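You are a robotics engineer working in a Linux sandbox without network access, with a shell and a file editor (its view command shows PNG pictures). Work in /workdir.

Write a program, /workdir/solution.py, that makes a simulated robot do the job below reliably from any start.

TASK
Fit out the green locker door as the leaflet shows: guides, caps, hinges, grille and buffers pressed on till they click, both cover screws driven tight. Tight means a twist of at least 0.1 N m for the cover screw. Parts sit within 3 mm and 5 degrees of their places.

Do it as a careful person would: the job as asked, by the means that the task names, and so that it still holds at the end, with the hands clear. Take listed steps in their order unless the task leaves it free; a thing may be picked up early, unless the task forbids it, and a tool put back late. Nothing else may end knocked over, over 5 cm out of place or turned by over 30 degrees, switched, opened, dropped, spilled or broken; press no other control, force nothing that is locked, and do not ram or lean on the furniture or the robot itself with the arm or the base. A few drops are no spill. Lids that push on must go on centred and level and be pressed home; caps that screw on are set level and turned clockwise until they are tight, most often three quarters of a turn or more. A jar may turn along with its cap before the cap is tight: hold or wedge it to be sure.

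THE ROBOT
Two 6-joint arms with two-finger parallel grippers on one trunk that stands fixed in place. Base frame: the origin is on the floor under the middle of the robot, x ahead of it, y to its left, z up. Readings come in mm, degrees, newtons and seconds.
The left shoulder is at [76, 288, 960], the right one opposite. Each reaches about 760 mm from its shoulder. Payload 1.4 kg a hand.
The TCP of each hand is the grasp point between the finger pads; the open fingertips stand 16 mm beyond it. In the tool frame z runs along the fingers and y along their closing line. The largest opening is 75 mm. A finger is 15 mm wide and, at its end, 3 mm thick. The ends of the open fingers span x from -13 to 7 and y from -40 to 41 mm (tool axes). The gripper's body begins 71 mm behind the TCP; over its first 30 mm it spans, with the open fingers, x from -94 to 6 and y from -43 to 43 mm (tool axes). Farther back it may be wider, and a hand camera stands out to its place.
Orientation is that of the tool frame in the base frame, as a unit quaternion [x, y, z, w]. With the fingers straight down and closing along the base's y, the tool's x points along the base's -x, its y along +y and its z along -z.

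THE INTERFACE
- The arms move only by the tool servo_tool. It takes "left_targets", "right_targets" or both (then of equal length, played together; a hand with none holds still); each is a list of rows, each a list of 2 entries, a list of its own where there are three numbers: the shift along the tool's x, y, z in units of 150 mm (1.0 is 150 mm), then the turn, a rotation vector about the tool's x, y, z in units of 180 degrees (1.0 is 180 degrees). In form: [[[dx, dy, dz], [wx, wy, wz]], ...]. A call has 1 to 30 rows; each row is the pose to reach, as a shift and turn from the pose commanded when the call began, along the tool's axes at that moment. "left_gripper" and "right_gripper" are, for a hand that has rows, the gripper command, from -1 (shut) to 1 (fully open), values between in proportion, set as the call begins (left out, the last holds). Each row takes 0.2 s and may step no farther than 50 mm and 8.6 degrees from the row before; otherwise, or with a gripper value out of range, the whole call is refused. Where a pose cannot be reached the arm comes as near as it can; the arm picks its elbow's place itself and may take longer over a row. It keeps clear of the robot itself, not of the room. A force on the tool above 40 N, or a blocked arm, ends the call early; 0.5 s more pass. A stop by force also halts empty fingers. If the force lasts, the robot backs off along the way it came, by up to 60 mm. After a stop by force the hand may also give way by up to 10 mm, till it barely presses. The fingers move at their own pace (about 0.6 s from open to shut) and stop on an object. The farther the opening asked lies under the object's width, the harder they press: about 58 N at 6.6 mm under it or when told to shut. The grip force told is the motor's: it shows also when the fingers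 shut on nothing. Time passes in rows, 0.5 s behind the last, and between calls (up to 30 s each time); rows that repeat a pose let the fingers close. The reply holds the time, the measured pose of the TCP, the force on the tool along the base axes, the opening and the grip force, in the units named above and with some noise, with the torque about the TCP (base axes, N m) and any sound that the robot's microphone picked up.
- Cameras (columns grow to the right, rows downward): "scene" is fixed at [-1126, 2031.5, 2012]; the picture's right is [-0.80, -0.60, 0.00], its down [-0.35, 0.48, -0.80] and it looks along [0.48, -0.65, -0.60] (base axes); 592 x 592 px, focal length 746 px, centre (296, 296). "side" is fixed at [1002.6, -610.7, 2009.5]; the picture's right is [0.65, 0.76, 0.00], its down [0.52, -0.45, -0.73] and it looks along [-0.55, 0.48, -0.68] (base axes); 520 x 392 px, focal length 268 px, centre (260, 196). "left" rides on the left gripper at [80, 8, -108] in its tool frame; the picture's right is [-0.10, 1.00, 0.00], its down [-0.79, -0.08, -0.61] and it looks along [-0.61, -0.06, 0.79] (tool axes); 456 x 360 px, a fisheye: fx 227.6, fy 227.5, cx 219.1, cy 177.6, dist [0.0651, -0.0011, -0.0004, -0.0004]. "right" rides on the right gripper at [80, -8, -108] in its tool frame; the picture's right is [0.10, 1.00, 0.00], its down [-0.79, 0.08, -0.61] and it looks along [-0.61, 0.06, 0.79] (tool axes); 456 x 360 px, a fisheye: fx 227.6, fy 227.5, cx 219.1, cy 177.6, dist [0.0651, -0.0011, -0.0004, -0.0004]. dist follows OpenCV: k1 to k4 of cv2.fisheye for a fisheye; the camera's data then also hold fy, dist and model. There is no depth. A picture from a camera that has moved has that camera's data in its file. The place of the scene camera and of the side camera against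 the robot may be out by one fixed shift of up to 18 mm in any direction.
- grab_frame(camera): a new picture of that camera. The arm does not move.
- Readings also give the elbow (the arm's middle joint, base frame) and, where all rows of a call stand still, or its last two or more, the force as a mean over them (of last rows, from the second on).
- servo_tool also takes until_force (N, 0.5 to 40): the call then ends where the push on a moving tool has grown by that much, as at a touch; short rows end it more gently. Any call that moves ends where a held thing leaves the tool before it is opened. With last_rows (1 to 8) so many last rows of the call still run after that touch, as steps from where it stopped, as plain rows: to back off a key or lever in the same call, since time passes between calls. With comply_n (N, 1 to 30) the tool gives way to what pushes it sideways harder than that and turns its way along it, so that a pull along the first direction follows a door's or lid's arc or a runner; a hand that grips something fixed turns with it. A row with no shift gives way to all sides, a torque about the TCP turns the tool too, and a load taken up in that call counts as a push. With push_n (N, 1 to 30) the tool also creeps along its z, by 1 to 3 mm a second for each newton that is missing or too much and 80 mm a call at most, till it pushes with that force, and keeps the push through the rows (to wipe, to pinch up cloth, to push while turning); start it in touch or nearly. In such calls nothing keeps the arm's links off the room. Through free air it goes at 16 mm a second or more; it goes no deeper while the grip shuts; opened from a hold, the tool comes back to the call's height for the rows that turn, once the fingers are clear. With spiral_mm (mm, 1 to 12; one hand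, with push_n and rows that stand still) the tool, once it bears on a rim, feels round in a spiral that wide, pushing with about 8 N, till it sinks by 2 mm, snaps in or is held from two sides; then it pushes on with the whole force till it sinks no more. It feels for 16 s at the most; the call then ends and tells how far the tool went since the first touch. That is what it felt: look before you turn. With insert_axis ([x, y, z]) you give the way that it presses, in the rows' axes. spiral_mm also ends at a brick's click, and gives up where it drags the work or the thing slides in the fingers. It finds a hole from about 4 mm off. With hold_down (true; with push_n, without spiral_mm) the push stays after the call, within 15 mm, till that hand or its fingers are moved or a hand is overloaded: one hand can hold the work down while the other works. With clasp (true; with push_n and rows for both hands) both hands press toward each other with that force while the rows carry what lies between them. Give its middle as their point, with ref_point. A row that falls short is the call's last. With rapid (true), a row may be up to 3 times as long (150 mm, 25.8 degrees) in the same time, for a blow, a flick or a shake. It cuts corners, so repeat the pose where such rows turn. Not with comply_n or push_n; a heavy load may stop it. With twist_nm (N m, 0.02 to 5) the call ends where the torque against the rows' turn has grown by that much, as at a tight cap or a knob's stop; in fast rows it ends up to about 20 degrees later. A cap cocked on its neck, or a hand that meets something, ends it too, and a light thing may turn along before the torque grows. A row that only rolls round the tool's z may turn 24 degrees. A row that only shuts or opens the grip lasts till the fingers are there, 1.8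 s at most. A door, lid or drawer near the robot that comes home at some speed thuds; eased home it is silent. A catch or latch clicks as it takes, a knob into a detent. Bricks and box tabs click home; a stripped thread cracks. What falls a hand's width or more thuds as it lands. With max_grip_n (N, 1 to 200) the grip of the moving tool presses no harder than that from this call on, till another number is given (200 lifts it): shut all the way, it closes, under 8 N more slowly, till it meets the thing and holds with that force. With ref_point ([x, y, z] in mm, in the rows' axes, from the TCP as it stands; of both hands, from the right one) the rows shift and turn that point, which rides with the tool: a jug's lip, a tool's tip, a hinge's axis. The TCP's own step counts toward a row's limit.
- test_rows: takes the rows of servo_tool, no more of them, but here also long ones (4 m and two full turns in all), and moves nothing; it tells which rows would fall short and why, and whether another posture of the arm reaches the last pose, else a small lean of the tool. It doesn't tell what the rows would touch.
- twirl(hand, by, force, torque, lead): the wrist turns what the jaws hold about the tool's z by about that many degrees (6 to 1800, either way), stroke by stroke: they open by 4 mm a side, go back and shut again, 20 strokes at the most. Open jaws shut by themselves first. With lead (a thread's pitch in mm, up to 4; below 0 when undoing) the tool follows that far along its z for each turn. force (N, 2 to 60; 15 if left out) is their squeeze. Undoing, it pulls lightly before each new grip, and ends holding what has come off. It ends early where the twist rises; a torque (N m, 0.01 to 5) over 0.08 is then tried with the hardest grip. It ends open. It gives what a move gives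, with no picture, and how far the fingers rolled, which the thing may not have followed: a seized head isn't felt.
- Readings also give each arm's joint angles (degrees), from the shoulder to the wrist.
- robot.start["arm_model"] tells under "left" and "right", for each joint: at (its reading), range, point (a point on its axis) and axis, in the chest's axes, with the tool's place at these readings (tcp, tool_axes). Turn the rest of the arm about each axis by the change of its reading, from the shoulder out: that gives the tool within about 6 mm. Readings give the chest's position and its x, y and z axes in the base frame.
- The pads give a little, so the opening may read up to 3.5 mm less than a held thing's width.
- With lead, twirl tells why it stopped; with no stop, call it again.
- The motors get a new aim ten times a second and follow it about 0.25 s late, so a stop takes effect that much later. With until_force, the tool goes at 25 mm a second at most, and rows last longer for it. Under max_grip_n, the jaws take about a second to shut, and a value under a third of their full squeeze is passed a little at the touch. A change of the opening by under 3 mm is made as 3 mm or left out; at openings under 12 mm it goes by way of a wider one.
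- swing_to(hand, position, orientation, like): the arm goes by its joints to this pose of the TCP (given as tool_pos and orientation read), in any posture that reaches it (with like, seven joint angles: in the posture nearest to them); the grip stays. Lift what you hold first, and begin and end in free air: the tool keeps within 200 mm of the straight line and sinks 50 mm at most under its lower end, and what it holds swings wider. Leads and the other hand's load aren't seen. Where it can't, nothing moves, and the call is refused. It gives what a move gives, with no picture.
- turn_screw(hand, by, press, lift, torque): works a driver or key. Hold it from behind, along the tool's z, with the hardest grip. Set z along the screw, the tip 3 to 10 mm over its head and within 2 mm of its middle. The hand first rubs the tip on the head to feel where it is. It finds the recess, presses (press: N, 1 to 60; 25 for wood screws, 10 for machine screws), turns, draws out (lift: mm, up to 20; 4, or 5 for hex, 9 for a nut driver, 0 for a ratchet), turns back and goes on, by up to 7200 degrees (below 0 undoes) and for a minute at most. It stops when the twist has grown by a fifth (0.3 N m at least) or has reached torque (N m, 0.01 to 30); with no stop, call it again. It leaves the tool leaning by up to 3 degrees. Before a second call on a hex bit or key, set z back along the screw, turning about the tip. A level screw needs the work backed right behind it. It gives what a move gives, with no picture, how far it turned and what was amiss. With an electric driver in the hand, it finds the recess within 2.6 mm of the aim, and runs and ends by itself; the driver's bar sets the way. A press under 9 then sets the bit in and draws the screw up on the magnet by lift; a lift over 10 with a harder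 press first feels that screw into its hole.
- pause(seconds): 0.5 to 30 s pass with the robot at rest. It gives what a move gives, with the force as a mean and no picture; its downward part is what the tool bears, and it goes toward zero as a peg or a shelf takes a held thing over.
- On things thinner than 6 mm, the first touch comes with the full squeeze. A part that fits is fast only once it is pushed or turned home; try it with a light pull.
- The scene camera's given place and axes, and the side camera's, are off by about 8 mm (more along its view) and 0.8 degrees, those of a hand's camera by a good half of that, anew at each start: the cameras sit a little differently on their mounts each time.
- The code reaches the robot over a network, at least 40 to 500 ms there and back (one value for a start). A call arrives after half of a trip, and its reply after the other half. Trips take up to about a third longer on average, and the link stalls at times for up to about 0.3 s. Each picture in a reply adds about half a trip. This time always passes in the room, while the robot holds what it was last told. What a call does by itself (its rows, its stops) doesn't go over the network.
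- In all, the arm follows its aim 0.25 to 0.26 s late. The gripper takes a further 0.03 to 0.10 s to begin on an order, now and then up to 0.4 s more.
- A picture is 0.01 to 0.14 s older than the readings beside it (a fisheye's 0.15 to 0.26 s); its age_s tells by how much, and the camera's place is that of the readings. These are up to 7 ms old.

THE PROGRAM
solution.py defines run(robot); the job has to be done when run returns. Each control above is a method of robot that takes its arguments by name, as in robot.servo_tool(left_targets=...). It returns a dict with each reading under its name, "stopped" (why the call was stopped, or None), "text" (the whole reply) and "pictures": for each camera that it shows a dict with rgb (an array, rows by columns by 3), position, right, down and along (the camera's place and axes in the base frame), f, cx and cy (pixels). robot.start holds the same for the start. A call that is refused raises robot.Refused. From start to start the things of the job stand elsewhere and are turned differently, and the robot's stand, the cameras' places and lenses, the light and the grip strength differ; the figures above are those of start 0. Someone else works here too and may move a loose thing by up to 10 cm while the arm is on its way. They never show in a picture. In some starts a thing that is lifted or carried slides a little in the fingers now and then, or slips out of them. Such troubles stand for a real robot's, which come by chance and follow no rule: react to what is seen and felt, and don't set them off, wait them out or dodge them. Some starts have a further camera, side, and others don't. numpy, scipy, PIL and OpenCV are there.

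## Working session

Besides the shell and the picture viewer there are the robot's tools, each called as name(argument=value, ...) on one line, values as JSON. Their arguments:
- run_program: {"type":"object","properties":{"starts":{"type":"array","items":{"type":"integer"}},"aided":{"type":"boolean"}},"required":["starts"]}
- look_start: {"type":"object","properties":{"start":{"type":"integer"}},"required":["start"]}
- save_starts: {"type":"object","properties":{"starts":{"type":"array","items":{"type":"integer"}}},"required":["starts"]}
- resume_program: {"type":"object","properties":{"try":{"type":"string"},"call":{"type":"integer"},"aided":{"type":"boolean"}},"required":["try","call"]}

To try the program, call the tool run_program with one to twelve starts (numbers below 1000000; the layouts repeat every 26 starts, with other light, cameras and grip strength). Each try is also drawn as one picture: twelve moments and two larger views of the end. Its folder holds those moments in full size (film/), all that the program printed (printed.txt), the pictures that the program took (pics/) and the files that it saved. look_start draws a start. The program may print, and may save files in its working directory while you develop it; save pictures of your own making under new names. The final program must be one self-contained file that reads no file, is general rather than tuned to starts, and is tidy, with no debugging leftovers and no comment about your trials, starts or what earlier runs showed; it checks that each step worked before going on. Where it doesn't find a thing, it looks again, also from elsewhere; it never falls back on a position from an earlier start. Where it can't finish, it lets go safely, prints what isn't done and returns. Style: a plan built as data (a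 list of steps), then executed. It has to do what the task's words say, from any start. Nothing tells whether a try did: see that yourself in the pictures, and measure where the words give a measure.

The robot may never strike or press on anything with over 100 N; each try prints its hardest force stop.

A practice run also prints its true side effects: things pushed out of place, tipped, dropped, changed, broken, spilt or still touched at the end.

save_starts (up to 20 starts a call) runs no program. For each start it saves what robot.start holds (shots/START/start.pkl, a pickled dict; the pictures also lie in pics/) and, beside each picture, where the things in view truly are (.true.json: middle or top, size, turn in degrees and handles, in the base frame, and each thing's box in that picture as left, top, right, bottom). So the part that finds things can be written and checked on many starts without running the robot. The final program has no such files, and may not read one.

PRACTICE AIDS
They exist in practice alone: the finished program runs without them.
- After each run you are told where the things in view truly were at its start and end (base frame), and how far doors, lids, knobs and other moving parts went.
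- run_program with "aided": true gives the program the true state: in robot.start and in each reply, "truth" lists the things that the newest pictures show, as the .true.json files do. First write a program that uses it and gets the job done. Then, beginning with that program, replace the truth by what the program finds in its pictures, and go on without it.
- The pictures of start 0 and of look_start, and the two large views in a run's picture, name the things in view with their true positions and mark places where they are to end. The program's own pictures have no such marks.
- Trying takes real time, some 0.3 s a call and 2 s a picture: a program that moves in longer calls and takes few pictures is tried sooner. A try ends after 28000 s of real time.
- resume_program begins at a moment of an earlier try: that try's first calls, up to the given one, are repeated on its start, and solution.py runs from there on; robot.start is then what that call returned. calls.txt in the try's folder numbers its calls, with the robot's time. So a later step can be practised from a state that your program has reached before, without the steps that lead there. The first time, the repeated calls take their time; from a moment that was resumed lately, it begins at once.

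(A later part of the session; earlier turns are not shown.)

```bash
cd /workdir; cat src/66_routes.py src/20_models.py
```

```text
# ---------------------------------------------------------------- grips and routes

PADS = [(0, 2, 0), (0, 7, 0.05), (0, 10.5, 0.15), (0, 13, 0.35), (3.5, 13, 0.45), (-3, 13, 0.45)]
ROLL = 5
RELEASE = 3.5
TIP_POINTS = GRIPPERS["left"][1].solids[0].edge_points(5) * (1, 1.15, 1) + 2 * Z
SHANK_POINTS = np.concatenate([solid.edge_points(12) for solid in GRIPPERS["left"][1].solids[1:3]])
BODY_POINTS = np.concatenate([box((-94, 6), span(45), (-101, -68.5)).edge_points(16),
                              box((74, 96), span(19), (-126, -104)).edge_points(10)])


def finger_points(points, *gaps):
    """Points of one finger, on both fingers at these openings."""
    return np.concatenate([(points + Y * np.asarray(gap)[..., None, None] / 2) * (1, side, 1) for gap in gaps for side in BOTH], -2)


class Grips:
    """The ways to hold a kind of part, as poses of the tool in its frame. The pinch lies at one of several places on the pads."""

    def __init__(self, kind):
        rolls = np.array([frame(turn=Y * angle) for angle in range(0, 360, ROLL)])
        poses, self.pinches, self.costs = [], [], []
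        for (index, (centre, axis, width, cost)), side, (x, z, pad_cost) in itertools.product(enumerate(kind.pinches), BOTH, PADS):
            poses.append(frame(centre, turn_onto(Y, side * axis)) @ rolls @ frame((-x, 0, -z)))
            fingers = carry(poses[-1], finger_points(np.r_[TIP_POINTS, SHANK_POINTS], width + 1.5))
            room = np.minimum(kind.model.distance(fingers).min(1), kind.model.distance(carry(poses[-1], BODY_POINTS)).min(1) - 3)
            self.pinches += [index] * len(rolls)
            self.costs += list(np.where(room > 0, cost + pad_cost, np.inf))
        self.poses, self.pinches, self.costs = np.concatenate(poses), np.array(self.pinches), np.array(self.costs)
        self.centres, self.axes, self.widths = (np.array(values, float)[self.pinches] for values in list(zip(*kind.pinches))[:3])


grips_of = functools.cache(Grips)


class Room:
    """The space that some bodies on the furniture leave for a hand."""

    def __init__(self, bodies):
        self.exact = copy.deepcopy(GROUND)
        for body in bodies:
            self.exact.add(*body)
        self.close, self.tight, self.loose = (self.exact.grown(margin) for margin in (1, 2, 5))

    def for_tips(self, tools, *gaps, reliefs=None):
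        """How far the fingertips could sink from these poses, with a narrow and with a wide berth."""
        tips = carry(tools, finger_points(TIP_POINTS, *gaps).astype(np.float32))
        return [relief.clearance(tips) for relief in reliefs or (self.tight, self.loose)]

    def for_rest(self, tools, gap):
        """How far the rest of the hand could sink."""
        return np.minimum(*(self.loose.clearance(carry(tools, points.astype(np.float32)))
                            for points in (finger_points(SHANK_POINTS, gap), BODY_POINTS)))

    def cost(self, tools, width):
        opened = min(width + 2 * RELEASE, WIDEST)
        (tips, berth), rest = self.for_tips(tools, width, opened), self.for_rest(tools, opened)
        cost = 0.6 * ramp(tips, 3, -0.5) ** 2 + 0.3 * (berth < -1) + 0.6 * ramp(rest, 12, 2) ** 2
        return np.where((tips > -0.5) & (rest > 2), cost, np.inf)

    def opening(self, tool, width):
        """The widest of some openings around this width for which the fingertips have room."""
        openings = [min(width + 2 * slack, WIDEST) for slack in (8, 6, RELEASE)]
        room = [min(self.for_tips(tool, width, (width + each) / 2, each)[0], self.for_rest(tool, each), 1) for each in openings]
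        return next(each for each, clear in zip(openings, room) if clear >= room[-1] - 0.3)

    def free_spots(self, width, count):
        """Places on the board or the door with this much bare ground around them, the roomiest first."""
        grid = level_grid(BOARD.low, BOARD.high, 4, 0)
        heights = self.tight.at(grid)
        bare = (cv2.morphologyEx(heights, cv2.MORPH_GRADIENT, np.ones((3, 3))) < 0.5) & (heights > -1) & (heights < FLOOR + 0.2)
        room = cv2.distanceTransform(np.pad(bare, 1).astype(np.uint8), cv2.DIST_L2, 5)[1:-1, 1:-1] * 4 + 4
        spots = []
        while len(spots) < count and room.max() > width:
            spots.append(grid[np.unravel_index(room.argmax(), room.shape)])
            room[np.linalg.norm(grid - spots[-1], axis=-1) < 65] = 0
        return spots


def ramp(values, start, end):
    return np.clip((values - start) / (end - start), 0, 1)


def reach_cost(arm, tools):
    """How awkward it is for the arm to come down on these poses."""
    above = tools.copy()
    above[:, 2, 3] += 30
    margin = np.minimum(arm.reach(tools)[1], arm.reach(above)[1] + 0.5)
    wrist = carry(inverse(arm.base), tools[:, :3] @ [-44, 0, -166, 1])
    cost = 0.6 * ramp(margin, 12, 1.5) ** 2 + 0.6 * ramp(wrist[:, 0], 240, 190)
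    return np.where((margin > 1.5) & (wrist[:, 0] > 190), cost, np.inf)


@dataclass
class Holds:
    """Ways to have a part in a hand at some places: which place, which arm and grip, the tool's pose and the cost."""
    places: np.ndarray
    holds: np.ndarray
    tools: np.ndarray
    costs: np.ndarray

    @staticmethod
    def joined(many):
        return Holds(*map(np.concatenate, zip(*(vars(each).values() for each in many))))

    def only(self, chosen):
        return Holds(*(values[chosen] for values in vars(self).values()))


def cheapest(keys, costs, size):
    best = np.full(size, np.inf)
    np.minimum.at(best, keys, costs)
    return best


def holds_at(kind, poses, arms, room, slant):
    """The holds of a part at these poses, with the closing line no steeper than the slant."""
    grips, poses = grips_of(kind), np.reshape(poses, (-1, 1, 4, 4))
    if kind.symmetry is ROUND:
        spins = np.arctan2(poses[:, 0, 2, 1], poses[:, 0, 2, 0]) + np.pi / 2
        poses = poses @ np.reshape([frame(turn=Z * np.degrees(spin)) for spin in spins], poses.shape)
    poses = (poses @ np.array(kind.symmetry)).reshape(-1, 4, 4).astype(np.float32)
    upward, slopes = (poses[:, 2, :3] @ grips.poses[:, :3, k].T.astype(np.float32) for k in (2, 1))
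    needed = (np.arange(len(poses)) % len(kind.symmetry) == 0)[:, None] | (grips.axes[:, 2] == 0)
    rows, picks = np.nonzero((upward < -0.55) & (np.abs(slopes) < np.sin(np.radians(slant))) & np.isfinite(grips.costs) & needed)
    tools = poses[rows] @ grips.poses[picks].astype(np.float32)
    corners = carry(tools, np.array([(6.3, 0, 16.7), (-5.5, 0, 16.7), (96, 0, -104), (-94, 0, -68.5)], np.float32))
    likely = np.flatnonzero(GROUND.clearance(corners) > -4)
    costs = np.full((len(arms), len(tools)), np.inf)
    costs[:, likely] = [reach_cost(arm, tools[likely]) for arm in arms]
    for width in np.unique(grips.widths):
        mine = np.flatnonzero(np.isfinite(costs).any(0) & (grips.widths[picks] == width))
        for some in np.array_split(mine, 1 + len(mine) // 500):
            costs[:, some] += room.cost(tools[some], width)
    costs += grips.costs[picks] + 0.25 * (upward[rows, picks] + 1) + 1.5 * np.abs(slopes[rows, picks])
    hands, chosen = np.nonzero(np.isfinite(costs))
    return Holds(rows[chosen] // len(kind.symmetry), hands * len(grips.poses) + picks[chosen], tools[chosen], costs[hands, chosen])


class Routes:
    """The cheapest ways to bring a part from any hold to one of its goals, with put-downs on the way where they help."""

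    LEG = 1.2

    def __init__(self, kind, goals, arms, room):
        self.kind, self.arms, self.room, self.grips = kind, arms, room, grips_of(kind)
        self.size = len(arms) * len(self.grips.poses)
        self.goals, self.stops, self.spots, self.rests = [pose for pose, _ in goals], None, [], None
        self.ends = holds_at(kind, self.goals, arms, room, 45)
        self.ends.costs += np.array([cost for _, cost in goals])[self.ends.places]
        self.to_go = cheapest(self.ends.holds, self.ends.costs, self.size)

    def allow_stops(self):
        kind, poses, steadiness = self.kind, [], []
        width = min(kind.model.radius, np.median(kind.model.high - kind.model.low) / 2 + 12)
        self.spots = self.room.free_spots(width, 18) or self.room.free_spots(width / 2, 18)
        for spot in self.spots:
            for rest, steady in kind.rests:
                for pose in kind.headings(rest, 15) if steady > 10 else ():
                    pose = shifted(pose, spot + Z * self.room.exact.at(spot))
                    points = carry(pose, kind.filling[::7])
                    if np.ptp(self.room.loose.at(points)) < 0.5 and np.ptp(self.room.exact.at(points)) < 0.5:
                        poses.append(pose)
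                        steadiness.append(steady)
        picks = holds_at(kind, poses, self.arms, self.room, 12)
        steady, rolls, drops = np.array(steadiness)[picks.places], 360 // ROLL, []
        for tilt in range(-3, 4):
            drop = picks.only(steady * 0.5 > abs(tilt) * ROLL * (1 + (steady < 15)))
            drop.holds += (drop.holds + tilt) % rolls - drop.holds % rolls
            drop.costs += self.LEG + (3 + 20 * abs(tilt)) / np.array(steadiness)[drop.places] * 0.5
            drops.append(drop.only(np.isfinite(self.grips.costs[drop.holds % len(self.grips.poses)])))
        self.stops, direct = Holds.joined(drops), self.to_go
        for _ in range(5):
            onward = cheapest(picks.places, picks.costs + self.to_go[picks.holds], len(poses))
            self.to_go = np.minimum(direct, cheapest(self.stops.holds, self.stops.costs + onward[self.stops.places], self.size))
        self.stops.costs += onward[self.stops.places]
        self.rests = np.reshape(poses, (-1, 4, 4)), onward

    def best_pick(self, pose, shunned=0.0):
        """The cost of the best route from this pose, its first hold and the tool's pose for that."""
        picks = holds_at(self.kind, [pose], self.arms, self.room, 35)
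        if not len(picks.costs):
            return np.inf, None, None
        if self.stops is None and (picks.costs + (self.to_go + shunned)[picks.holds]).min() > self.LEG + 0.8:
            self.allow_stops()
        costs = picks.costs + (self.to_go + shunned)[picks.holds]
        return costs.min(), picks.holds[costs.argmin()], squared(picks.tools[costs.argmin()])

    def best_place(self, hold):
        """Where a part in this hold goes next: its pose, and the number of the goal, or None for a put-down."""
        offers = [(each.costs[k], each, k) for each in (self.ends, self.stops) if each is not None
                  for k in np.flatnonzero(each.holds == hold)]
        cost, each, k = min(offers, key=first, default=(np.inf, None, None))
        if np.isinf(cost):
            return None, None
        return squared(each.tools[k]) @ inverse(self.grips.poses[hold % len(self.grips.poses)]), each.places[k] if each is self.ends else None

    def onward_costs(self, poses):
        """The cost of going on after a part is let go in these poses, all over one spot."""
        rests, onward = self.rests
        near = np.linalg.norm(carry(rests, self.kind.centre[None])[:, 0, :2] - carry(poses[0], self.kind.centre)[:2], axis=1) < 5
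        turns = (rests[near, None] @ np.array(self.kind.symmetry))[..., :3, :3]
        angles = np.degrees(np.arccos(np.clip((np.einsum("pij,rsij->prs", poses[:, :3, :3], turns).max(2) - 1) / 2, -1, 1)))
        return np.min(onward[near] + angles / 15, axis=1, initial=6)

    def any_place(self, arm):
        """A pose on free ground in which the hand can leave its load, however it holds it, and from which a route goes on."""
        if self.stops is None:
            self.allow_stops()
        load, kind, room, offers = arm.load, self.kind, self.room, []
        floors = np.array([(rest @ turn)[2, :3] for rest, steadiness in kind.rests for turn in kind.symmetry if steadiness > -1])
        for lean, spot in itertools.product(range(-35, 51, 5), self.spots):
            poses = np.array([frame(turn=leaning(heading, lean)) @ load.pose for heading in range(-150, 151, 15)])
            poses[:, :3, 3] += spot - carry(poses, kind.centre[None])[:, 0]
            points = carry(poses, kind.skin[::3])
            poses[:, 2, 3] -= room.exact.clearance(points)
            tools = poses @ inverse(load.pose)
            drops = np.maximum(0, 0.5 - room.for_tips(tools, load.width, load.width + 2 * RELEASE)[0])
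            tools[:, 2, 3] += drops
            tilt = np.degrees(np.arccos(np.clip(floors @ poses[0, 2, :3], -1, 1).max()))
            costs = (reach_cost(arm, tools) + room.cost(tools, load.width) + np.ptp(room.loose.at(points), axis=1)
                     + drops / 3 + tilt / 25 + abs(lean - 5) / 100 + 0.7 * self.onward_costs(poses))
            offers.append((costs.min(), tools[costs.argmin()] @ load.pose))
        cost, pose = min(offers, key=first, default=(np.inf, None))
        log(" any place %.1f" % cost)  #DBG
        if np.isinf(cost):
            raise Trouble(f"there is no room to lay the {kind.name} down")
        return pose


def on_pads(points, inset):
    """Which points, in the tool's frame, lie between the pads by at least the inset."""
    x, z = points[..., 0], points[..., 2]
    return (x < 6.3 - inset) & (z < 16 - inset) & (z > -12) & (x - z > -21.5 + 1.4 * inset)


def rough_grips(part, arms, room):
    """Grips that need not fit a part's faces, for getting it out of a tight place: cost, arm, tool's pose and opening."""
    kind = part.kind
    points = carry(part.pose, kind.filling[np.random.default_rng(0).permutation(len(kind.filling))[:900]]).astype(np.float32)
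    found = []
    for heading in range(0, 360, 12):
        ahead, leans = rot(heading * Z)[:, 0], np.array(list(itertools.product(range(-40, 53, 6), range(-28, 29, 7))))
        turns = np.array([frame(turn=rot(heading * Z) @ rot(roll * X) @ leaning(0, pitch)) for pitch, roll in leans], np.float32)
        for along in np.linspace(-1, 1, 7) * min(0.7 * kind.model.radius, 14):
            tools, middle = turns.copy(), part.centre + along * ahead
            near = points[np.abs((points - middle) @ ahead) < 9]
            if len(near) < 20:
                continue
            tools[:, :3, 3] = middle - tools[:, :3, :3] @ (0, 0, 12)
            across = (near - tools[:, None, :3, 3]) @ tools[:, :3, 1:2]
            tools[:, :3, 3] += tools[:, :3, 1] * (across.max(1) + across.min(1)) / 2
            gaps = np.ptp(across, axis=1)[:, 0] + 6
            sinks = np.minimum(room.for_tips(tools, gaps - 8, gaps, reliefs=[room.close])[0] - 0.8, room.for_rest(tools, gaps) - 2)
            tools[:, 2, 3] -= np.minimum(sinks, 3)
            reaches = np.array([reach_cost(arm, tools) for arm in arms])
            for k in np.flatnonzero(np.isfinite(reaches).any(0) & (gaps < WIDEST)):
                local = carry(inverse(tools[k]), points)
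                held, around = local[on_pads(local, 1)], local[on_pads(local, -2.5)]
                if len(held) < 15:
                    continue
                sides = [held[side * held[:, 1] > (side * held[:, 1]).max() - 0.7] for side in BOTH]
                line = sides[0].mean(0) - sides[1].mean(0)
                wedge = max((side * around[:, 1]).max() - (side * held[:, 1]).max() for side in BOTH)
                spare = gaps[k] / 2 - np.abs(around[:, 1]).max()
                cost = (angle_between(line, Y) / 25) ** 2 + (wedge / 1.3) ** 2 + 8 / np.sqrt(len(held)) + abs(leans[k, 1]) / 50 + abs(along) / 30
                if spare > 1.5 and line[1] > 3:
                    found.append((cost + reaches[:, k].min(), arms[reaches[:, k].argmin()], squared(tools[k]), gaps[k]))
    found = sorted(found, key=first)[:150]
    return sorted(((cost + 0.5 * sum(tips < 0 for tips in room.for_tips(tool, gap, gap + 3)), arm, tool, gap)
                   for cost, arm, tool, gap in found), key=first)


# ---------------------------------------------------------------- the kit and the hand
# All measures are in mm. The kit's frame lies on the board under the middle of the door, with x toward
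# the hinges and z up. A part's frame lies at its foot and is parallel to the kit's when it is fitted.

BOTH = (1, -1)
TABLE = -12.0
FLOOR = 2.8
LOCK = -55.0


def dot(centre, radius, height):
    return rod(centre, radius, (height - 0.3, height + 1), "black", sides=12)


def stud(centre, radius, height, paint="pin", foot=1.0):
    return peg(centre, [(radius, foot), (radius, height - 1.6), (radius - 1, height)], paint, sides=12)


def collar(x, y, length, width):
    inside = box((x - length + 1.9, x + length - 1.9), (y - width + 1.9, y + width - 1.9), (FLOOR, 12))
    return box((x - length, x + length), (y - width, y + width), (1, 7.6), "green", [inside])


def door_side(s):
    notch = box((LOCK - 15 * s - 7, LOCK - 15 * s + 7), (160 * s, 180 * s), (14, 30))
    return [box((109.8 * s, 108.3 * s), span(169.6), (0, 19.5), "green"),
            box(span(109.8), (169.6 * s, 168.1 * s), (0, 19.5), "green", [notch]),
            rod((LOCK, 68 * s), 6, (1, 31.6), "pin"),
            peg((LOCK, 68 * s), [(6, 31.6), (4.8, 34)], "steel", [dot((LOCK, 68 * s), 3, 34)]),
            collar(LOCK - 15 * s, 135 * s, 15.4, 10.4),
            stud((LOCK + 15 * s, 40 * s), 2.5, 15), stud((-92, 103 * s), 3, 13), stud((22, 141.8 * s), 3.1, 17.4),
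            stud((75.7, 92 * s), 2.8, 11.4), stud((75.7, 124 * s), 2.8, 11.4)]


def board_side(s):
    return [box((-120, -111), (146 * s, 171 * s), (0, 7.5), "brown"),
            box((-120, -87), (171 * s, 180 * s), (0, 7.5), "brown"),
            box((86, 114), (171 * s, 180 * s), (0, 7.5), "brown"),
            box((5 + 55 * s - 4.3, 5 + 55 * s + 4.3), (334, 406), (0, 12), "brown"),
            rod((-148.3, -246.5 + 25 * s), 7.7, (0, 11), "brown", [rod((-148.3, -246.5 + 25 * s), 3.2, (1, 30), sides=12)])]


DOOR = Model(box(span(109.8), span(169.6), (0, FLOOR), "green"), collar(76, 0, 20.4, 42.4),
             box((63.6, 88.4), span(33.8), (1, FLOOR + 0.3), "black"), *door_side(1), *door_side(-1))
BOARD = Model(box((-199.7, 140), span(428.5), (TABLE, 0), "wood"), *board_side(1), *board_side(-1),
              box((-82, -48), (208, 242), (0, 6.5), "brown", [rod((-65, 225), 8.5, (0.2, 30))]),
              box((-196, -182), (326, 422), (0, 0.3), "paper"))
TABLE_TOP = Model(box((-235, 330), span(640), (TABLE - 30, TABLE), "table"))

SHAPES = {
    "lock case": Model(box(span(25), span(50), (0, 10), "steel", bevel=3.5, holes=[
        dot((15, 40), 3, 10), dot((-15, -40), 3, 10), rod((0, 0), 8, (-1, 11), "shade"),
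        rod((0, 22), 8.2, (-1, 11), "shade"), box(span(4.6), (22, 40.8), (-1, 11), "shade"),
        box(span(20), (-34, -18), (2, 11))])),
    "barrel": Model(rod((0, 0), 7.6, (0, 25.4), "brass"), box(span(4), (0, 18.5), (0, 25.4), "brass"),
                    rod((0, 0), 5.5, (20, 25.7), "steel"), box(span(0.5), span(4), (20, 25.9), "black")),
    "follower": Model(rod((0, 0), 7.5, (0, 10.5), "brass"), box(span(21), span(7), (10.5, 13.5), "brass", bevel=5),
                      box(span(4), span(4), (13.5, 27.5), "slate"),
                      *[stud((15 * s, 0), 2.5, 24.5, "brass", 13.5) for s in BOTH]),
    "dead bolt": Model(box(span(19), span(7), (0, 8), "slate"), box((-14.7, -1.4), span(5.8), (8, 22.5), "slate")),
    "rod guide": Model(Solid([(a * (13 - c), b * (7.8 - c), z) for a in BOTH for b in BOTH
                              for c, z in ((1.2, 0), (0, 1.2), (0, 25.6))],
                             "white", [box(span(5.6), span(20), (14.6, 40))])),
    "latch rod": Model(rod((0, 0), 7.2, (0, 4), "steel", [rod((0, 0), 2.9, (-1, 6), "shade", sides=12)]),
                       Solid([(s * x, y, z) for s in BOTH for x, y in ((5, 4), (5, 171), (2, 177.6)) for z in (0, 4)],
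                             "steel")),
    "lock cover": Model(box(span(28), span(76.5), (0, 33), "green", [
        box(span(26), span(90), (-1, 27)), *[rod((0, 68 * s), 3.7, (20, 40), "shade", sides=12) for s in BOTH]])),
    "cover screw": Model(peg((0, 0), [(2, 0), (3, 1), (3, 14)], "steel", sides=12),
                         peg((0, 0), [(5.5, 14), (5.5, 17), (4.5, 18)], "steel")),
    "grille": Model(box(span(17.8), span(39.8), (0, 16.2), "cream", bevel=1.5, holes=[
        box((x - 1.35, x + 1.35), span(33.3), (1, 30), "black") for x in (-10.2, -3.4, 3.4, 10.2)])),
    "hinge": Model(box((-10.5, 16), span(26), (0, 2.5), "steel", [dot((0, 16 * s), 3, 2.5) for s in BOTH], bevel=2),
                   box((13.3, 16), span(26), (0, 19.5), "steel"), rod((19.5, 14.5), 6.3, span(26), "steel", axis=1),
                   rod((19.5, 14.5), 3, span(29), "slate", axis=1, sides=12)),
    "stiffener": Model(box(span(20), span(154), (0, 1.8), "steel",
                           [rod((0, 142 * s), 3.5, (-1, 5), "shade", sides=12) for s in BOTH]),
                       box(span(12.8), span(126.5), (1.8, 15.7), "steel",
                           [box(span(11.4), span(200), (2.1, 14.3), "shade")])),
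    "push cap": Model(peg((0, 0), [(7.9, 0), (7.9, 15), (5, 18), (1.5, 19.3)], "rubber", [rod((0, 0), 3.4, (-1, 12), "black", sides=12)])),
    "buffer": Model(peg((0, 0), [(6.3, 0), (7, 0.8), (7, 19.2), (4.7, 22)], "red", [rod((0, 0), 3.4, (-1, 12), "black", sides=12)])),
    "screwdriver": Model(peg((0, 0), [(10, -83), (13.5, -78), (13.5, -14), (9, -8)], "amber", axis=0),
                         peg((0, 0), [(9, -8), (12.5, 0), (12.5, 11), (8, 16)], "amber", axis=0),
                         rod((0, 0), 3, (16, 84), "steel", axis=0, sides=12)),
    "leaflet": Model(Solid([(x, 210 * s, z) for s in BOTH for x, z in ((0, 4), (145, 265), (148, 264), (3, 4))], "print"),
                     box((0, 193), span(210), (0, 4), "print")),
}

TIP = 14.7
FINGER_SECTIONS = [(TIP, -5.5, 0.0, 2.4, 2.4), (-11.2, -29.3, 0.6, 6.9, 4.0), (-29.5, -46.5, 1.8, 14.3, 6.0),
                   (-52.5, -60.0, 3.2, 23.6, 20.0), (-61.8, -60.0, 3.2, 23.6, 23.6)]


def finger(s, rack):
    """A finger at no opening, from its sections (z, back, inside, outside at the front and at the back)."""
    cuts = [[(x, s * y, z) for x, y in ((6.3, inner), (6.3, outer), (back, inner), (back, rear))]
            for z, back, inner, outer, rear in FINGER_SECTIONS]
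    solids = [Solid(a + b, "hand") for a, b in itertools.pairwise(cuts)]
    if rack:
        solids += [box((-60, 6.3), (3.2 * s, 23.5 * s), (-67.9, -61.8), "hand"),
                   box((-14, 6.3), (-34.9 * s, 5 * s), (-67.9, -63.2), "hand")]
    return Model(*solids)


def palm(s):
    return Model(box((-88, -4), (-38 * s, 45 * s), (-80, -68.5), "hand"), box((-80, 5), span(25), (-80, -77), "hand"),
                 rod((-44, 0), 27, (-150, -80), "hand"))


GRIPPERS = {hand: (palm(side), finger(1, side == 1), finger(-1, side == -1)) for hand, side in SIDE.items()}


def gripper_bodies(hand, pose, gap):
    return [(model, pose @ frame((0, s * gap / 2, 0))) for model, s in zip(GRIPPERS[hand], (0, 1, -1))]
```

```bash
cd /workdir; cat src/60_bench.py src/64_finding.py
```

```text
# ---------------------------------------------------------------- what the cameras see

CLEAR_OF_HAND = ((0, 0), (456, 280))


@dataclass(eq=False)
class Part:
    kind: Kind
    pose: np.ndarray
    score: float = 0.0
    merit: float = 0.0
    sharpness: float = 0.0
    level: bool = False
    sure: bool = True
    seen_close: bool = False
    fitted: bool = False
    seat: np.ndarray | None = None

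    @property
    def body(self):
        return self.kind.model, self.pose

    @property
    def centre(self):
        return carry(self.pose, self.kind.centre)


class View:
    """A picture from a hand, with the pose and the opening of that hand."""

    def __init__(self, arm, picture):
        self.arm, self.lens, self.pose, self.gap = arm, arm.lens, arm.pose, arm.gap
        self.joints, self.slack = arm.joints, arm.slack
        self.images = {1: picture["rgb"].astype(np.float32)}

    def image(self, scale):
        if scale not in self.images:
            self.images[scale] = cv2.resize(self.images[1], None, fx=1 / scale, fy=1 / scale, interpolation=cv2.INTER_AREA)
        return self.images[scale]

    @property
    def camera(self):
        return self.pose @ self.arm.mount

    def blind(self):
        """Where the hand, or the edge of the lens, hides the room."""
        hidden = self.draw([], None, 1, 1).label[RIM:-RIM, RIM:-RIM] > 0
        hidden[CLEAR_OF_HAND[1][1] - 20:] = True
        hidden |= self.lens.table(1, 1)[2, RIM:-RIM, RIM:-RIM] < np.cos(np.radians(60))
        return cv2.dilate(hidden.astype(np.uint8), np.ones((7, 7))) > 0

    def sees(self, points):
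        u, v = np.clip(self.project(points), 0, self.lens.size - 1).astype(int).T
        return ~self.blind[v, u] & (np.minimum(np.minimum(u, v), self.lens.size[0] - 1 - u) > 0)

    def project(self, points):
        return self.lens.project(carry(inverse(self.camera), points))

    def plan(self, values, grid):
        """Values of the pixels, summed into the cells of a grid in the room."""
        pixels = self.project(grid).astype(np.float32)
        (a, b), (c, d) = np.moveaxis(np.gradient(pixels, axis=(0, 1)), -1, 1)
        return (cv2.remap(values, pixels, None, cv2.INTER_LINEAR).T * np.abs(a * d - b * c).T).T

    def draw(self, bodies, window, scale=1, fine=2):
        """A drawing of these bodies, and after them the hand."""
        eye = inverse(self.camera)
        bodies = bodies + gripper_bodies(self.arm.hand, self.pose, self.gap)
        return Drawing(self.lens, [(model, eye @ pose) for model, pose in bodies], window, scale, fine)

    def window(self, model, pose, margin=8):
        pixels = self.project(carry(pose, model.outline))
        return pixels.min(0) - margin, pixels.max(0) + margin


def fit_mount(arm, views):
    """Find how the camera sits on its hand, from the fingers in its pictures."""
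    given, step = nudged(arm.mount, np.array([0, 0, 0, 0, 0.5, 0])), np.zeros(6)
    for scale in (8, 4, 4, 2, 2, 1, 1):
        arm.mount = nudged(given, step)
        found = [(view.draw([], CLEAR_OF_HAND, scale).marks(view.image(scale), [1, 2]), frame((0, view.gap / 2, 0)))
                 for view in views]
        step, _ = least_squares(lambda x: np.concatenate(
            [marks.errors(arm.lens, inverse(nudged(given, x)) @ pose) for marks, pose in found]) / (1 + len(views)),
            [5, 4, 5, 0.3, 0.3, 0.3], step)
    arm.mount = nudged(given, step)


def fit_view(view, landmarks, others, prior, scales):
    """Move the view's pose till the landmarks lie where the picture shows them. Gives the information and the share that agree."""
    guess, step = view.pose, np.zeros(6)
    for scale in scales:
        marks = view.draw(landmarks + others, CLEAR_OF_HAND, scale).marks(view.image(scale), range(len(landmarks)))

        def errors(x):
            return marks.errors(view.lens, inverse(nudged(guess, x) @ view.arm.mount) @ landmarks[0][1]) / 3

        step, information = least_squares(errors, prior, step, knee=0.8)
        view.pose = nudged(guess, step)
    return information, np.sum(np.abs(errors(step)) < 0.6) / (len(marks.spreads) + 10)


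def fit_body(model, guess, views, others, prior, scales):
    """The pose near the guess at which the views show a body; others(view) lists what else is there.

    The body's size is left a little free, so that it does not decide how far away the body is."""
    middle, step = carry(guess, model.middle), np.zeros(7)
    prior = block_diag(prior if np.ndim(prior) == 2 else np.diag(np.square(prior)), 1.5 ** 2)
    for scale in scales:
        pose, found = nudged(guess, step[:6], middle), []
        for view in views:
            drawing = view.draw([(model, pose)] + others(view), view.window(model, pose, 4 + 2 * scale), scale)
            found.append((view.lens, inverse(view.camera), drawing.marks(view.image(scale), [0])))

        def errors(x):
            moved = nudged(guess, x[:6], middle) @ frame(-model.middle * x[6] / 100, np.eye(3) * (1 + x[6] / 100))
            return np.concatenate([marks.errors(lens, eye @ moved) / 2 for lens, eye, marks in found])

        step, _ = least_squares(errors, prior, step, knee=1.2, rounds=3)
    log("      size %.1f" % step[6]) if len(views) == 1 and 0 else 0  #DBG
    return nudged(guess, step[:6], middle)


def level_grid(low, high, cell, height):
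    grid = np.moveaxis(np.mgrid[low[0]:high[0]:cell, low[1]:high[1]:cell], 0, -1)
    return np.dstack([grid, np.broadcast_to(height, grid.shape[:2])])


def best_rectangle(plan, grid, low, high, headings):
    """The most that a rectangle can cover of a plan, and its pose there."""
    cell, best = grid[1, 0, 0] - grid[0, 0, 0], []
    around = np.moveaxis(np.mgrid[-40:41, -40:41], 0, -1) * cell
    for heading in headings:
        spots = around @ rot(heading * Z)[:2, :2]
        inside = ((spots > low) & (spots < high)).all(-1).astype(np.float32)
        scores = cv2.filter2D(plan, -1, inside, borderType=cv2.BORDER_CONSTANT)
        best.append((scores.max(), frame(grid[np.unravel_index(scores.argmax(), scores.shape)], heading * Z)))
    return max(best, key=first)


def find_kit(views):
    """The pose of the kit, in the frame of the views, at which the door best covers the green in their pictures."""
    masks, found = [], []
    for view in views:
        red, green, blue = np.moveaxis(cv2.blur(view.image(1) + 8, (3, 3)), -1, 0)
        masks.append(np.clip((green / np.maximum(red, blue) - 1.06) * 20, -1, 1) * ~view.blind)
    for height in range(670, 870, 10):
        grid = level_grid((150, -600), (950, 600), 6, height)
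        plan = sum(view.plan(mask, grid) for view, mask in zip(views, masks))
        found.append(best_rectangle(plan, grid, DOOR.low[:2], DOOR.high[:2], range(-32, 33, 4)))
    score, pose = max(found, key=first)
    return shifted(pose, -DOOR.middle) if score > 8000 else None


# ---------------------------------------------------------------- finding parts

LANDMARKS = [(DOOR, np.eye(4)), (BOARD, np.eye(4))]
FURNITURE = LANDMARKS + [(TABLE_TOP, np.eye(4))]
WORKTOP = (-330, -640), (330, 640)
GROUND = Relief(FURNITURE, *WORKTOP, TABLE - 1)
# A tone is the log of red over green, of blue over green and of brightness.
# Each paint has a mean tone, a spread, and a rate at which it gets warmer in the shade.
PAINTS = {name: np.array(numbers, np.float32) for name, numbers in {
    "wood": (0.15, -0.19, -0.08, 0.03, 0.04, 0.25, 0.05), "brown": (0.19, -0.19, -0.4, 0.055, 0.06, 0.45, 0.05),
    "green": (-0.23, -0.145, -0.05, 0.04, 0.04, 0.4, 0.08), "table": (0.0, 0.0, 0.0, 0.022, 0.028, 0.27, 0.02),
    "pin": (-0.21, -0.11, -0.1, 0.08, 0.06, 0.35, 0.05), "paper": (0.03, -0.05, 0.3, 0.035, 0.045, 0.4, 0.05),
    "steel": (-0.005, 0.025, 0.28, 0.025, 0.035, 0.38, 0.06), "white": (0.025, -0.015, 0.35, 0.02, 0.03, 0.4, 0.12),
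    "brass": (0.1, -0.52, -0.1, 0.09, 0.1, 0.42, 0.36), "cream": (0.055, -0.16, 0.22, 0.025, 0.04, 0.42, 0.2),
    "slate": (0.025, 0.02, -0.75, 0.055, 0.07, 0.36, 0.1), "rubber": (0.05, -0.02, -1.2, 0.065, 0.085, 0.38, 0.1),
    "red": (0.98, -0.1, -0.75, 0.12, 0.07, 0.42, 0.1), "amber": (0.5, -0.72, -0.55, 0.09, 0.2, 0.25, 0.3),
    "black": (0.07, -0.12, -0.7, 0.08, 0.14, 0.5, 0.05), "shade": (0.06, -0.08, -0.55, 0.08, 0.1, 0.55, 0.05),
    "print": (-0.02, -0.05, 0.0, 0.09, 0.07, 0.45, 0.0), "hand": (0.03, -0.04, -1.0, 0.06, 0.07, 0.35, 0.0),
    "void": (0.0, 0.0, 0.0, 0.1, 0.1, 0.6, 0.0)}.items()}
SURE, ANYTHING, SLACK, ROUGH = 2.0, 1.5, 0.9, 0.05


def likelihood(tones, paint):
    """The log of how likely these tones are for a paint."""
    red, blue, light = np.moveaxis(tones - paint[..., :3], -1, 0)
    red_spread, blue_spread, light_spread, warming = np.moveaxis(paint[..., 3:], -1, 0)
    grain = np.clip(1 - 0.9 * light, 0.85, 2.2)
    hue = ((red + 0.4 * warming * light) / red_spread) ** 2 + ((blue - warming * light) / blue_spread) ** 2
    return (-3.5 * np.log1p((hue / grain ** 2 + (light / light_spread) ** 2) / 4)
            - np.log(red_spread * blue_spread * light_spread * grain))


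def widened(mask, size):
    return cv2.dilate(mask.astype(np.uint8), np.ones((size, size))) > 0


class Evidence:
    """What a view says about things that lie there besides the known bodies."""

    def __init__(self, view, bodies):
        self.view, self.bodies = view, list(bodies)
        self.logs = np.log(view.image(1) + 12)
        self.tones = np.dstack([self.logs[..., 0] - self.logs[..., 1], self.logs[..., 2] - self.logs[..., 1], self.logs.mean(-1)])
        self.known, self.heights, self.trust = np.zeros((3, *view.blind.shape), np.float32)
        drawing = view.draw(self.bodies, None, 1, 1)
        paints = np.array(drawing.paints)
        tops = [drawing.inner((paints == name)[drawing.label]) & ~view.blind for name in ("wood", "green", "table")]
        tinted = np.concatenate([self.tones[top] - PAINTS[name][:3] for top, name in zip(tops, ("wood", "green"))])
        if len(tinted) > 2000:
            view.arm.cast = np.median(tinted, 0)
        self.tones -= view.arm.cast
        self.expect(drawing, np.ones(view.blind.shape, bool))
        for top, name, level, tight in zip(tops, ("wood", "green", "table"), (0, FLOOR, TABLE),
                                           ((0.03, 0.035, 0.08), (0.03, 0.03, 0.08), (0.02, 0.025, 0.045))):
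            flat = top & (np.abs(self.heights - level) < 0.1) & (self.trust == 1)
            bare = self.open_ground(flat) if name == "table" else flat
            lighter = (self.tones - self.smooth(bare, PAINTS[name][:3], PAINTS[name][3:6]))[flat]
            shaded = np.maximum(self.known[flat] - np.where(lighter[:, 2] > 0, 2.5, 1), ANYTHING)
            self.known[flat] = np.maximum(likelihood(lighter, np.r_[0, 0, 0, tight, 0]), shaded)

    def expect(self, drawing, mask):
        """Take what a drawing shows at these pixels as known."""
        area, label = drawing.area, drawing.inner(drawing.label)
        names, paint = np.unique(drawing.paints, return_inverse=True)
        known, square = np.full(label.shape, ANYTHING, np.float32), np.ones((3, 3))
        for index in np.unique(paint[label]):
            mine = widened(paint[label] == index, 3)
            known[mine] = np.maximum(known[mine], likelihood(self.tones[area][mine], PAINTS[names[index]]))
        edges = cv2.morphologyEx(drawing.group[label].astype(np.float32), cv2.MORPH_GRADIENT, square) > 0
        trust = np.where(edges, 0.5, 1) * ~self.view.blind[area] * (label > 0)
        heights = self.view.camera[2, 3] + drawing.inner(np.tensordot(self.view.camera[2, :3], drawing.rays, 1) / drawing.nearness)
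        for old, new in ((self.known, known), (self.trust, trust), (self.heights, heights)):
            old[area][mask] = new[mask]

    def add(self, body):
        drawing = self.view.draw([body] + self.bodies, self.view.window(*body, 3), 1, 1)
        mine = widened(drawing.inner(drawing.owner[drawing.label] == 0), 3)
        self.expect(drawing, mine)
        self.trust[drawing.area][mine] *= 0.3
        self.bodies.append(body)

    def open_ground(self, flat):
        """The wide stretches of a flat top that no sharp edge fences off."""
        slope = np.hypot(*np.gradient(cv2.GaussianBlur(self.tones[..., 2], (0, 0), 1.2)))
        calm = cv2.erode((flat & (slope < 0.02)).astype(np.uint8), np.ones((3, 3)))
        _, patch, sizes, _ = cv2.connectedComponentsWithStats(calm, connectivity=4)
        return (calm > 0) & (sizes[patch, cv2.CC_STAT_AREA] > 0.3 * sizes[1:, cv2.CC_STAT_AREA].max(initial=0))

    def smooth(self, flat, mean, spread):
        """The tone of a flat top around each pixel, with its soft shadows but without what lies on it."""
        tones, flat = self.tones[1::4, 1::4], flat[1::4, 1::4]
        local = np.broadcast_to(mean, tones.shape)
        for width, share in ((10, 1), (5, 0.6), (2.5, 0.4), (1.5, 0.25)):
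            weight = flat * np.exp(-0.5 * (((tones - local) / (spread * (1, 1, share))) ** 2).sum(-1))
            sums = cv2.GaussianBlur(np.dstack([(tones - local) * weight[..., None], weight]).astype(np.float32), (0, 0), width)
            local = local + sums[..., :3] / (sums[..., 3:] + 0.03)
        return cv2.resize(local, self.tones.shape[1::-1])

    def odds(self, paint, top):
        """For each pixel, the odds that this paint shows there on something no higher than the top."""
        odds = np.clip(likelihood(self.tones, PAINTS[paint]) - self.known, -SURE, SURE) * self.trust
        odds[(odds < 0) & (self.heights > top + 8)] *= 0.3
        return odds

    def colours(self, body, paint):
        """How much better the colours are explained with this body, the pixels that it takes, and how dark its holes are."""
        drawing = self.view.draw([body] + self.bodies, self.view.window(*body, 5), 1, 1)
        label = drawing.inner(drawing.label)
        mine = drawing.owner[label] == 0
        tones, trust, known = (values[drawing.area] for values in (self.tones, self.trust, self.known))
        inside = np.tanh((likelihood(tones[mine], np.array([PAINTS[name] for name in drawing.paints])[label[mine]]) - known[mine]) / (2 * SURE))
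        ring = widened(mine, 9) & ~widened(mine, 3)
        around = np.tanh((likelihood(tones[ring], PAINTS[paint]) - known[ring]) / (2 * SURE))
        pits = mine & (np.array(drawing.paints) == "black")[label] & (trust > 0)
        rims = mine & widened(pits, 5) & ~pits
        depth = np.tanh((tones[rims, 2].mean() - tones[pits, 2].mean() - 0.17) / 0.15) if rims.any() else 0
        return inside @ trust[mine] - np.maximum(around - 0.2, 0) @ trust[ring], trust[mine].sum(), depth * min(pits.sum(), 40) ** 0.5

    def edges(self, body):
        """How much better the edges are explained with this body, and the tiles that its edges cross."""
        window = self.view.window(*body, 2)
        drawing, empty = self.view.draw([body] + self.bodies, window), self.view.draw(self.bodies, window)
        crossed = drawing.by_tile(sum(drawing.inner(border) for border in drawing.borders([0])))
        chosen = np.nonzero((crossed > 0) & (drawing.by_tile(self.view.blind[drawing.area]) < 0.5))
        if not len(chosen[0]):
            return 0.0, 0
        image = 60 * self.logs
        return (empty.misfit(image, chosen) - drawing.misfit(image, chosen)).sum(), len(chosen[0])


def paint_plans(evidence, paints, grid):
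    """For each paint, how well the views agree on it just above each cell of the ground."""
    best = -np.inf
    for height in (4, 14):
        level, total = np.dstack([grid[..., :2], np.minimum(GROUND.at(grid), FLOOR) + height]), 0
        for each in evidence:
            total += each.view.plan(np.dstack([~each.view.blind * np.float32(1)] + [each.odds(paint, height) for paint in paints]), level)
        best = np.maximum(best, total[..., 1:] / (total[..., :1] + 4))
    return dict(zip(paints, np.moveaxis(np.maximum(best, -0.2), -1, 0)))


def likely_spots(kind, plan, grid, count):
    """The peaks of a paint's plan, at the size of this kind of part."""
    width, spots = np.median(kind.model.high - kind.model.low), []
    plan = cv2.GaussianBlur(plan, (0, 0), np.clip(width / 4, 2.5, 10) / (grid[1, 0, 0] - grid[0, 0, 0]))
    while len(spots) < count and plan.max() > 0.02:
        spots.append(grid[np.unravel_index(plan.argmax(), plan.shape)])
        plan[np.linalg.norm(grid - spots[-1], axis=-1) < np.clip(kind.model.radius * 0.9, 18, 45)] = 0
    return spots


def best_views(evidence, points, count):
    """The views that show the points largest, from different sides if they can."""
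    middle, chosen = points.mean(0), []
    worth = {each: each.view.sees(points).mean() / np.linalg.norm(each.view.camera[:3, 3] - middle) ** 2 for each in evidence}
    while len(chosen) < count and max(worth.values()) > 0:
        chosen.append(max(worth, key=worth.get))
        for each in worth:
            apart = angle_between(each.view.camera[:3, 3] - middle, chosen[-1].view.camera[:3, 3] - middle)
            worth[each] *= (each is not chosen[-1]) * min(1, 0.4 + apart / 40)
    return chosen


def laid(kind, pose, spot):
    """The pose shifted so that the part lies on the furniture with its centre over the spot."""
    pose = shifted(pose, (spot - carry(pose, kind.centre)) * (1, 1, 0))
    return shifted(pose, -Z * GROUND.clearance(carry(pose, kind.filling)))


def outlines(kind, evidence, poses, spot, reach):
    """For each pose, the shift within reach at which the part's outline best covers its paint, and how well."""
    cell, level = kind.cell, np.clip(GROUND.at(spot), TABLE, FLOOR)
    half, slide = int((kind.model.radius * 1.15 + 25) / cell), int(reach / cell)
    grid = level_grid(spot - (half + slide) * cell, spot + (half + slide + 0.5) * cell, cell, level)
    plans = np.dstack([each.view.plan(each.odds(kind.paint, level), grid) for each in evidence])
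    plans = np.maximum(plans, plans / 2).astype(np.float32)
    worth = np.array([SURE * each.view.plan(each.trust, grid[half:, half:][:2 * slide + 2, :2 * slide + 2]).mean() + 0.1 for each in evidence])
    eyes = np.array([each.view.camera[:3, 3] for each in evidence], np.float32)[:, None]
    found = []
    for pose in poses:
        points = carry(pose, kind.filling).astype(np.float32)
        cast = eyes[..., :2] + (points[:, :2] - eyes[..., :2]) * (eyes[..., 2:] - level) / np.maximum(eyes[..., 2:] - points[:, 2:], 20)
        cells = np.clip((cast - spot[:2]) / cell + half + 0.5, 0, 2 * half).astype(int)
        low, high = cells.min((0, 1)), cells.max((0, 1)) + 1
        outline = np.zeros((*(high - low), len(eyes)), np.float32)
        outline[cells[..., 0] - low[0], cells[..., 1] - low[1], np.arange(len(eyes))[:, None]] = 1
        scores = cv2.matchTemplate(plans[low[0]:high[0] + 2 * slide, low[1]:high[1] + 2 * slide], outline, cv2.TM_CCORR)
        shift = (np.array(np.unravel_index(scores.argmax(), scores.shape)) - slide) * cell
        found.append((scores.max(), shifted(pose, (*shift, 0)), scores.max() / (outline.sum((0, 1)) @ worth)))
    return sorted(found, key=first, reverse=True)


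def rough_poses(kind, evidence, spot, count):
    """The most promising poses of a part near a spot."""
    radius = kind.model.radius
    step, rests = np.degrees(2.6 * kind.cell / radius), kind.rests[:1 if radius > 70 else None]
    poses = [laid(kind, pose, spot) for rest, _ in rests for pose in kind.headings(rest, step * 1.5)]
    found = outlines(kind, evidence, poses, spot, max(14, radius * 0.9))
    log("      rough", kind.name, spot, "%.2f" % found[0][2])  #DBG
    if found[0][2] < ROUGH:
        return []
    spot = carry(found[0][1], kind.centre) * (1, 1, 0)
    poses = [pose for rest, _ in kind.rests for pose in kind.headings(rest, step)]
    if radius > 40:
        axis = np.argmax(kind.model.high - kind.model.low)
        poses = [pose for pose in poses if any(abs(pose[:3, axis] @ other[:3, axis]) > np.cos(np.radians(2 * step)) for _, other, _ in found[:6])]
    around = np.array([X, Y, -X, -Y])
    slope = (GROUND.at(spot + around * radius * 0.8) > TABLE + 1) @ around
    if slope.any() and kind.tumbles:
        leans = (20, 40) if radius < 30 else (np.degrees(6 / radius), np.degrees(13 / radius))
        poses += [frame(turn=np.cross(unit(slope), Z) * lean) @ pose for lean in leans for pose in poses]
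    chosen = []
    for _, pose, _ in outlines(kind, evidence, [laid(kind, pose, spot) for pose in poses], spot, 10):
        if len(chosen) < count and all(np.linalg.norm(kind.apart(pose, other)[3:]) > 35 for other in chosen):
            chosen.append(pose)
    return chosen


def judged(kind, pose, evidence):
    """The part at this pose, with how much of the views it explains and how well."""
    colours, pixels, holes = np.sum([each.colours((kind.model, pose), kind.paint) for each in evidence], 0)
    edges, tiles = np.sum([each.edges((kind.model, pose)) for each in evidence], 0)
    sharpness = edges / (tiles + 2)
    part = Part(kind, pose, colours / 30 + edges + holes, min(2 * colours / (pixels + 20) + SLACK, sharpness), sharpness)
    part.info = "%d/%.2f/%.2f" % (part.score, 2 * colours / (pixels + 20), edges / (tiles + 2))  #DBG
    return part


def refined(kind, pose, evidence, scales, level=False, freedom=1.0):
    """The part near this pose that fits the views; a level one only slides and turns about the upright."""
    turn = min(12, 300 / kind.model.radius)
    prior = np.array([6, 6, 4, turn, turn, turn]) * freedom * ((1, 1, 0.1 / freedom, 0.01, 0.01, 1) if level else 1)
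    others = {each.view: each.bodies for each in evidence}
    part = judged(kind, fit_body(kind.model, pose, list(others), others.get, prior, scales), evidence)
    part.level = level
    return part


def rested(kind, pose):
    """The pose to which a part would sink and tip on the furniture."""
    leans = np.mgrid[-4:5, -4:5, 0:1].reshape(3, -1).T
    centre = carry(pose, kind.centre)
    for step in (4, 0.9, 0.2):
        turns = Rotation.from_rotvec(leans * step, degrees=True).as_matrix()
        sinks = GROUND.clearance((carry(pose, kind.filling) - centre) @ turns.swapaxes(1, 2) + centre)
        pose = nudged(pose, np.r_[0, 0, 0, leans[np.argmax(sinks - 1e-4 * np.abs(leans).sum(1))] * step], centre)
    return laid(kind, pose, centre)


def settled(part, evidence):
    """The part in the nearest pose in which it would lie still on the furniture, if the views allow that."""
    other = part
    for _ in range(2):
        other = refined(part.kind, rested(part.kind, other.pose), evidence, (1,), True)
    return other if other.score > 0.87 * part.score else part


def ranked(parts):
    return sorted(parts, key=lambda part: -part.score)


def find_near(kind, evidence, spot):
    """The best account of a part of this kind near the spot, or None."""
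    radius = kind.model.radius
    around = np.array([X, Y, -X, -Y, 0 * Z]) * min(radius, 80) * 0.6
    evidence = best_views(evidence, spot + around + np.clip(GROUND.at(spot), TABLE, FLOOR) * Z, 4)
    if not evidence:
        return None
    parts = ranked(refined(kind, pose, evidence, (2, 2, 1)) for pose in rough_poses(kind, evidence, spot, 6 if radius < 45 else 3))
    if not parts or parts[0].merit < 0.3:
        return None
    parts = ranked(refined(kind, part.pose, evidence, (2, 1, 1)) for part in parts[:2])
    parts = ranked(parts + [refined(kind, pose, evidence, (2, 1, 1)) for pose in kind.twins(parts[0].pose)])
    parts.insert(0, settled(parts[0], evidence))
    log("   ", kind.name, parts[0].centre.round(), parts[0].level, *["%s t%d" % (p.info, angle_between(p.pose[:3, 2], Z)) for p in parts])  #DBG
    return parts[0]


def overlap(a, b):
    """The share of the smaller of two parts that lies within the other."""
    small, large = sorted((a, b), key=lambda part: part.kind.model.radius)
    return np.mean(large.kind.model.distance(carry(inverse(large.pose) @ small.pose, small.kind.filling[::5])) < 1)


def find_leaflet(evidence):
    """The leaflet: roughly from what hides the table, then from its white margin."""
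    kind, grid = KINDS["leaflet"], level_grid((BOARD.high[0] + 24, -600), (330, 600), 6, TABLE)
    plan = sum(each.view.plan(np.clip(7.5 - each.known, -SURE, SURE) * each.trust, grid) for each in evidence)
    plan /= sum(each.view.plan(each.trust, grid) for each in evidence) + 1
    pose = best_rectangle(plan, grid, (0, -215), (120, 215), range(-20, 21, 2))[1]
    views = [each.view for each in best_views(evidence, carry(pose, kind.filling[::50]), 6)]
    slope = unit((145, 0, 261))
    edge = np.array([4 * Z + y * Y for y in range(-200, 201, 25)] + [4 * Z + up * slope + side * 210 * Y for side in BOTH for up in range(10, 130, 15)])
    inward = np.where(edge[:, 2:] > 4, -np.sign(edge[:, 1:2]) * Y, slope)
    for reach, cell, inset in ((10, 8, 7), (4, 2.5, 4)):
        steps = np.mgrid[-reach:reach + 1, -reach:reach + 1, -5:6].reshape(3, -1).T * (cell, cell, cell / 7)
        poses = np.array([nudged(pose, np.r_[x, y, 0, 0, 0, turn]) for x, y, turn in steps])
        contrast = 0
        for view in views:
            light = np.where(view.blind, np.nan, np.log(view.image(1).sum(-1) + 30))
            inside, outside = (map_coordinates(light, view.project(carry(poses, edge + side * inset * inward)).T[::-1], order=0, cval=np.nan) for side in BOTH)
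            contrast += np.nansum(np.clip(inside - outside, -0.2, 0.2), 0)
        pose = poses[contrast.argmax()]
    return Part(kind, pose)


def find_parts(evidence, names, low=WORKTOP[0], high=WORKTOP[1], plain=0.5):
    """As many of the named parts as the views show, the plainest first. Each one found becomes known to the evidence."""
    found, tried, names, grid = [], [], list(names), level_grid(low, high, 3, 0)
    taken = Relief([body for body in evidence[0].bodies if body[0] not in (DOOR, BOARD, TABLE_TOP)], *WORKTOP, -np.inf, 3)

    def account(name, spot):
        for kind, place, part in tried:
            if kind == name and np.linalg.norm(place - spot) < 8:
                return part
        tried.append((name, spot, find_near(KINDS[name], evidence, spot)))
        return tried[-1][2]

    for count, least in ((2, 1.4), (5, 1.25), (6, 0.9), (10, plain)):
        plans = paint_plans(evidence, sorted({KINDS[name].paint for name in names}), grid) if names else {}
        for name in sorted(names, key=lambda name: -KINDS[name].bulk):
            if count < 6 and KINDS[name].model.radius < 13 and len(names) > names.count(name):
                continue
            free = (GROUND.at(grid) >= TABLE) & np.isinf(taken.grown(3).at(grid))
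            offers = []
            for spot in likely_spots(KINDS[name], plans[KINDS[name].paint] * free, grid, count):
                part = account(name, spot)
                if part and part.merit > least and all(overlap(part, other) < 0.15 for other in found):
                    offers.append(part)
                    if part.merit > 1.4:
                        break
            if offers:
                part = max(offers, key=lambda part: part.merit)
                found.append(part)
                names.remove(name)
                tried = [each for each in tried if np.linalg.norm((each[1] - part.centre)[:2]) > part.kind.model.radius + 20]
                log("found", name, part.centre.round(), part.info, part.level)  #DBG
                taken.add(*part.body)
                for each in evidence:
                    each.add(part.body)
    return found
```

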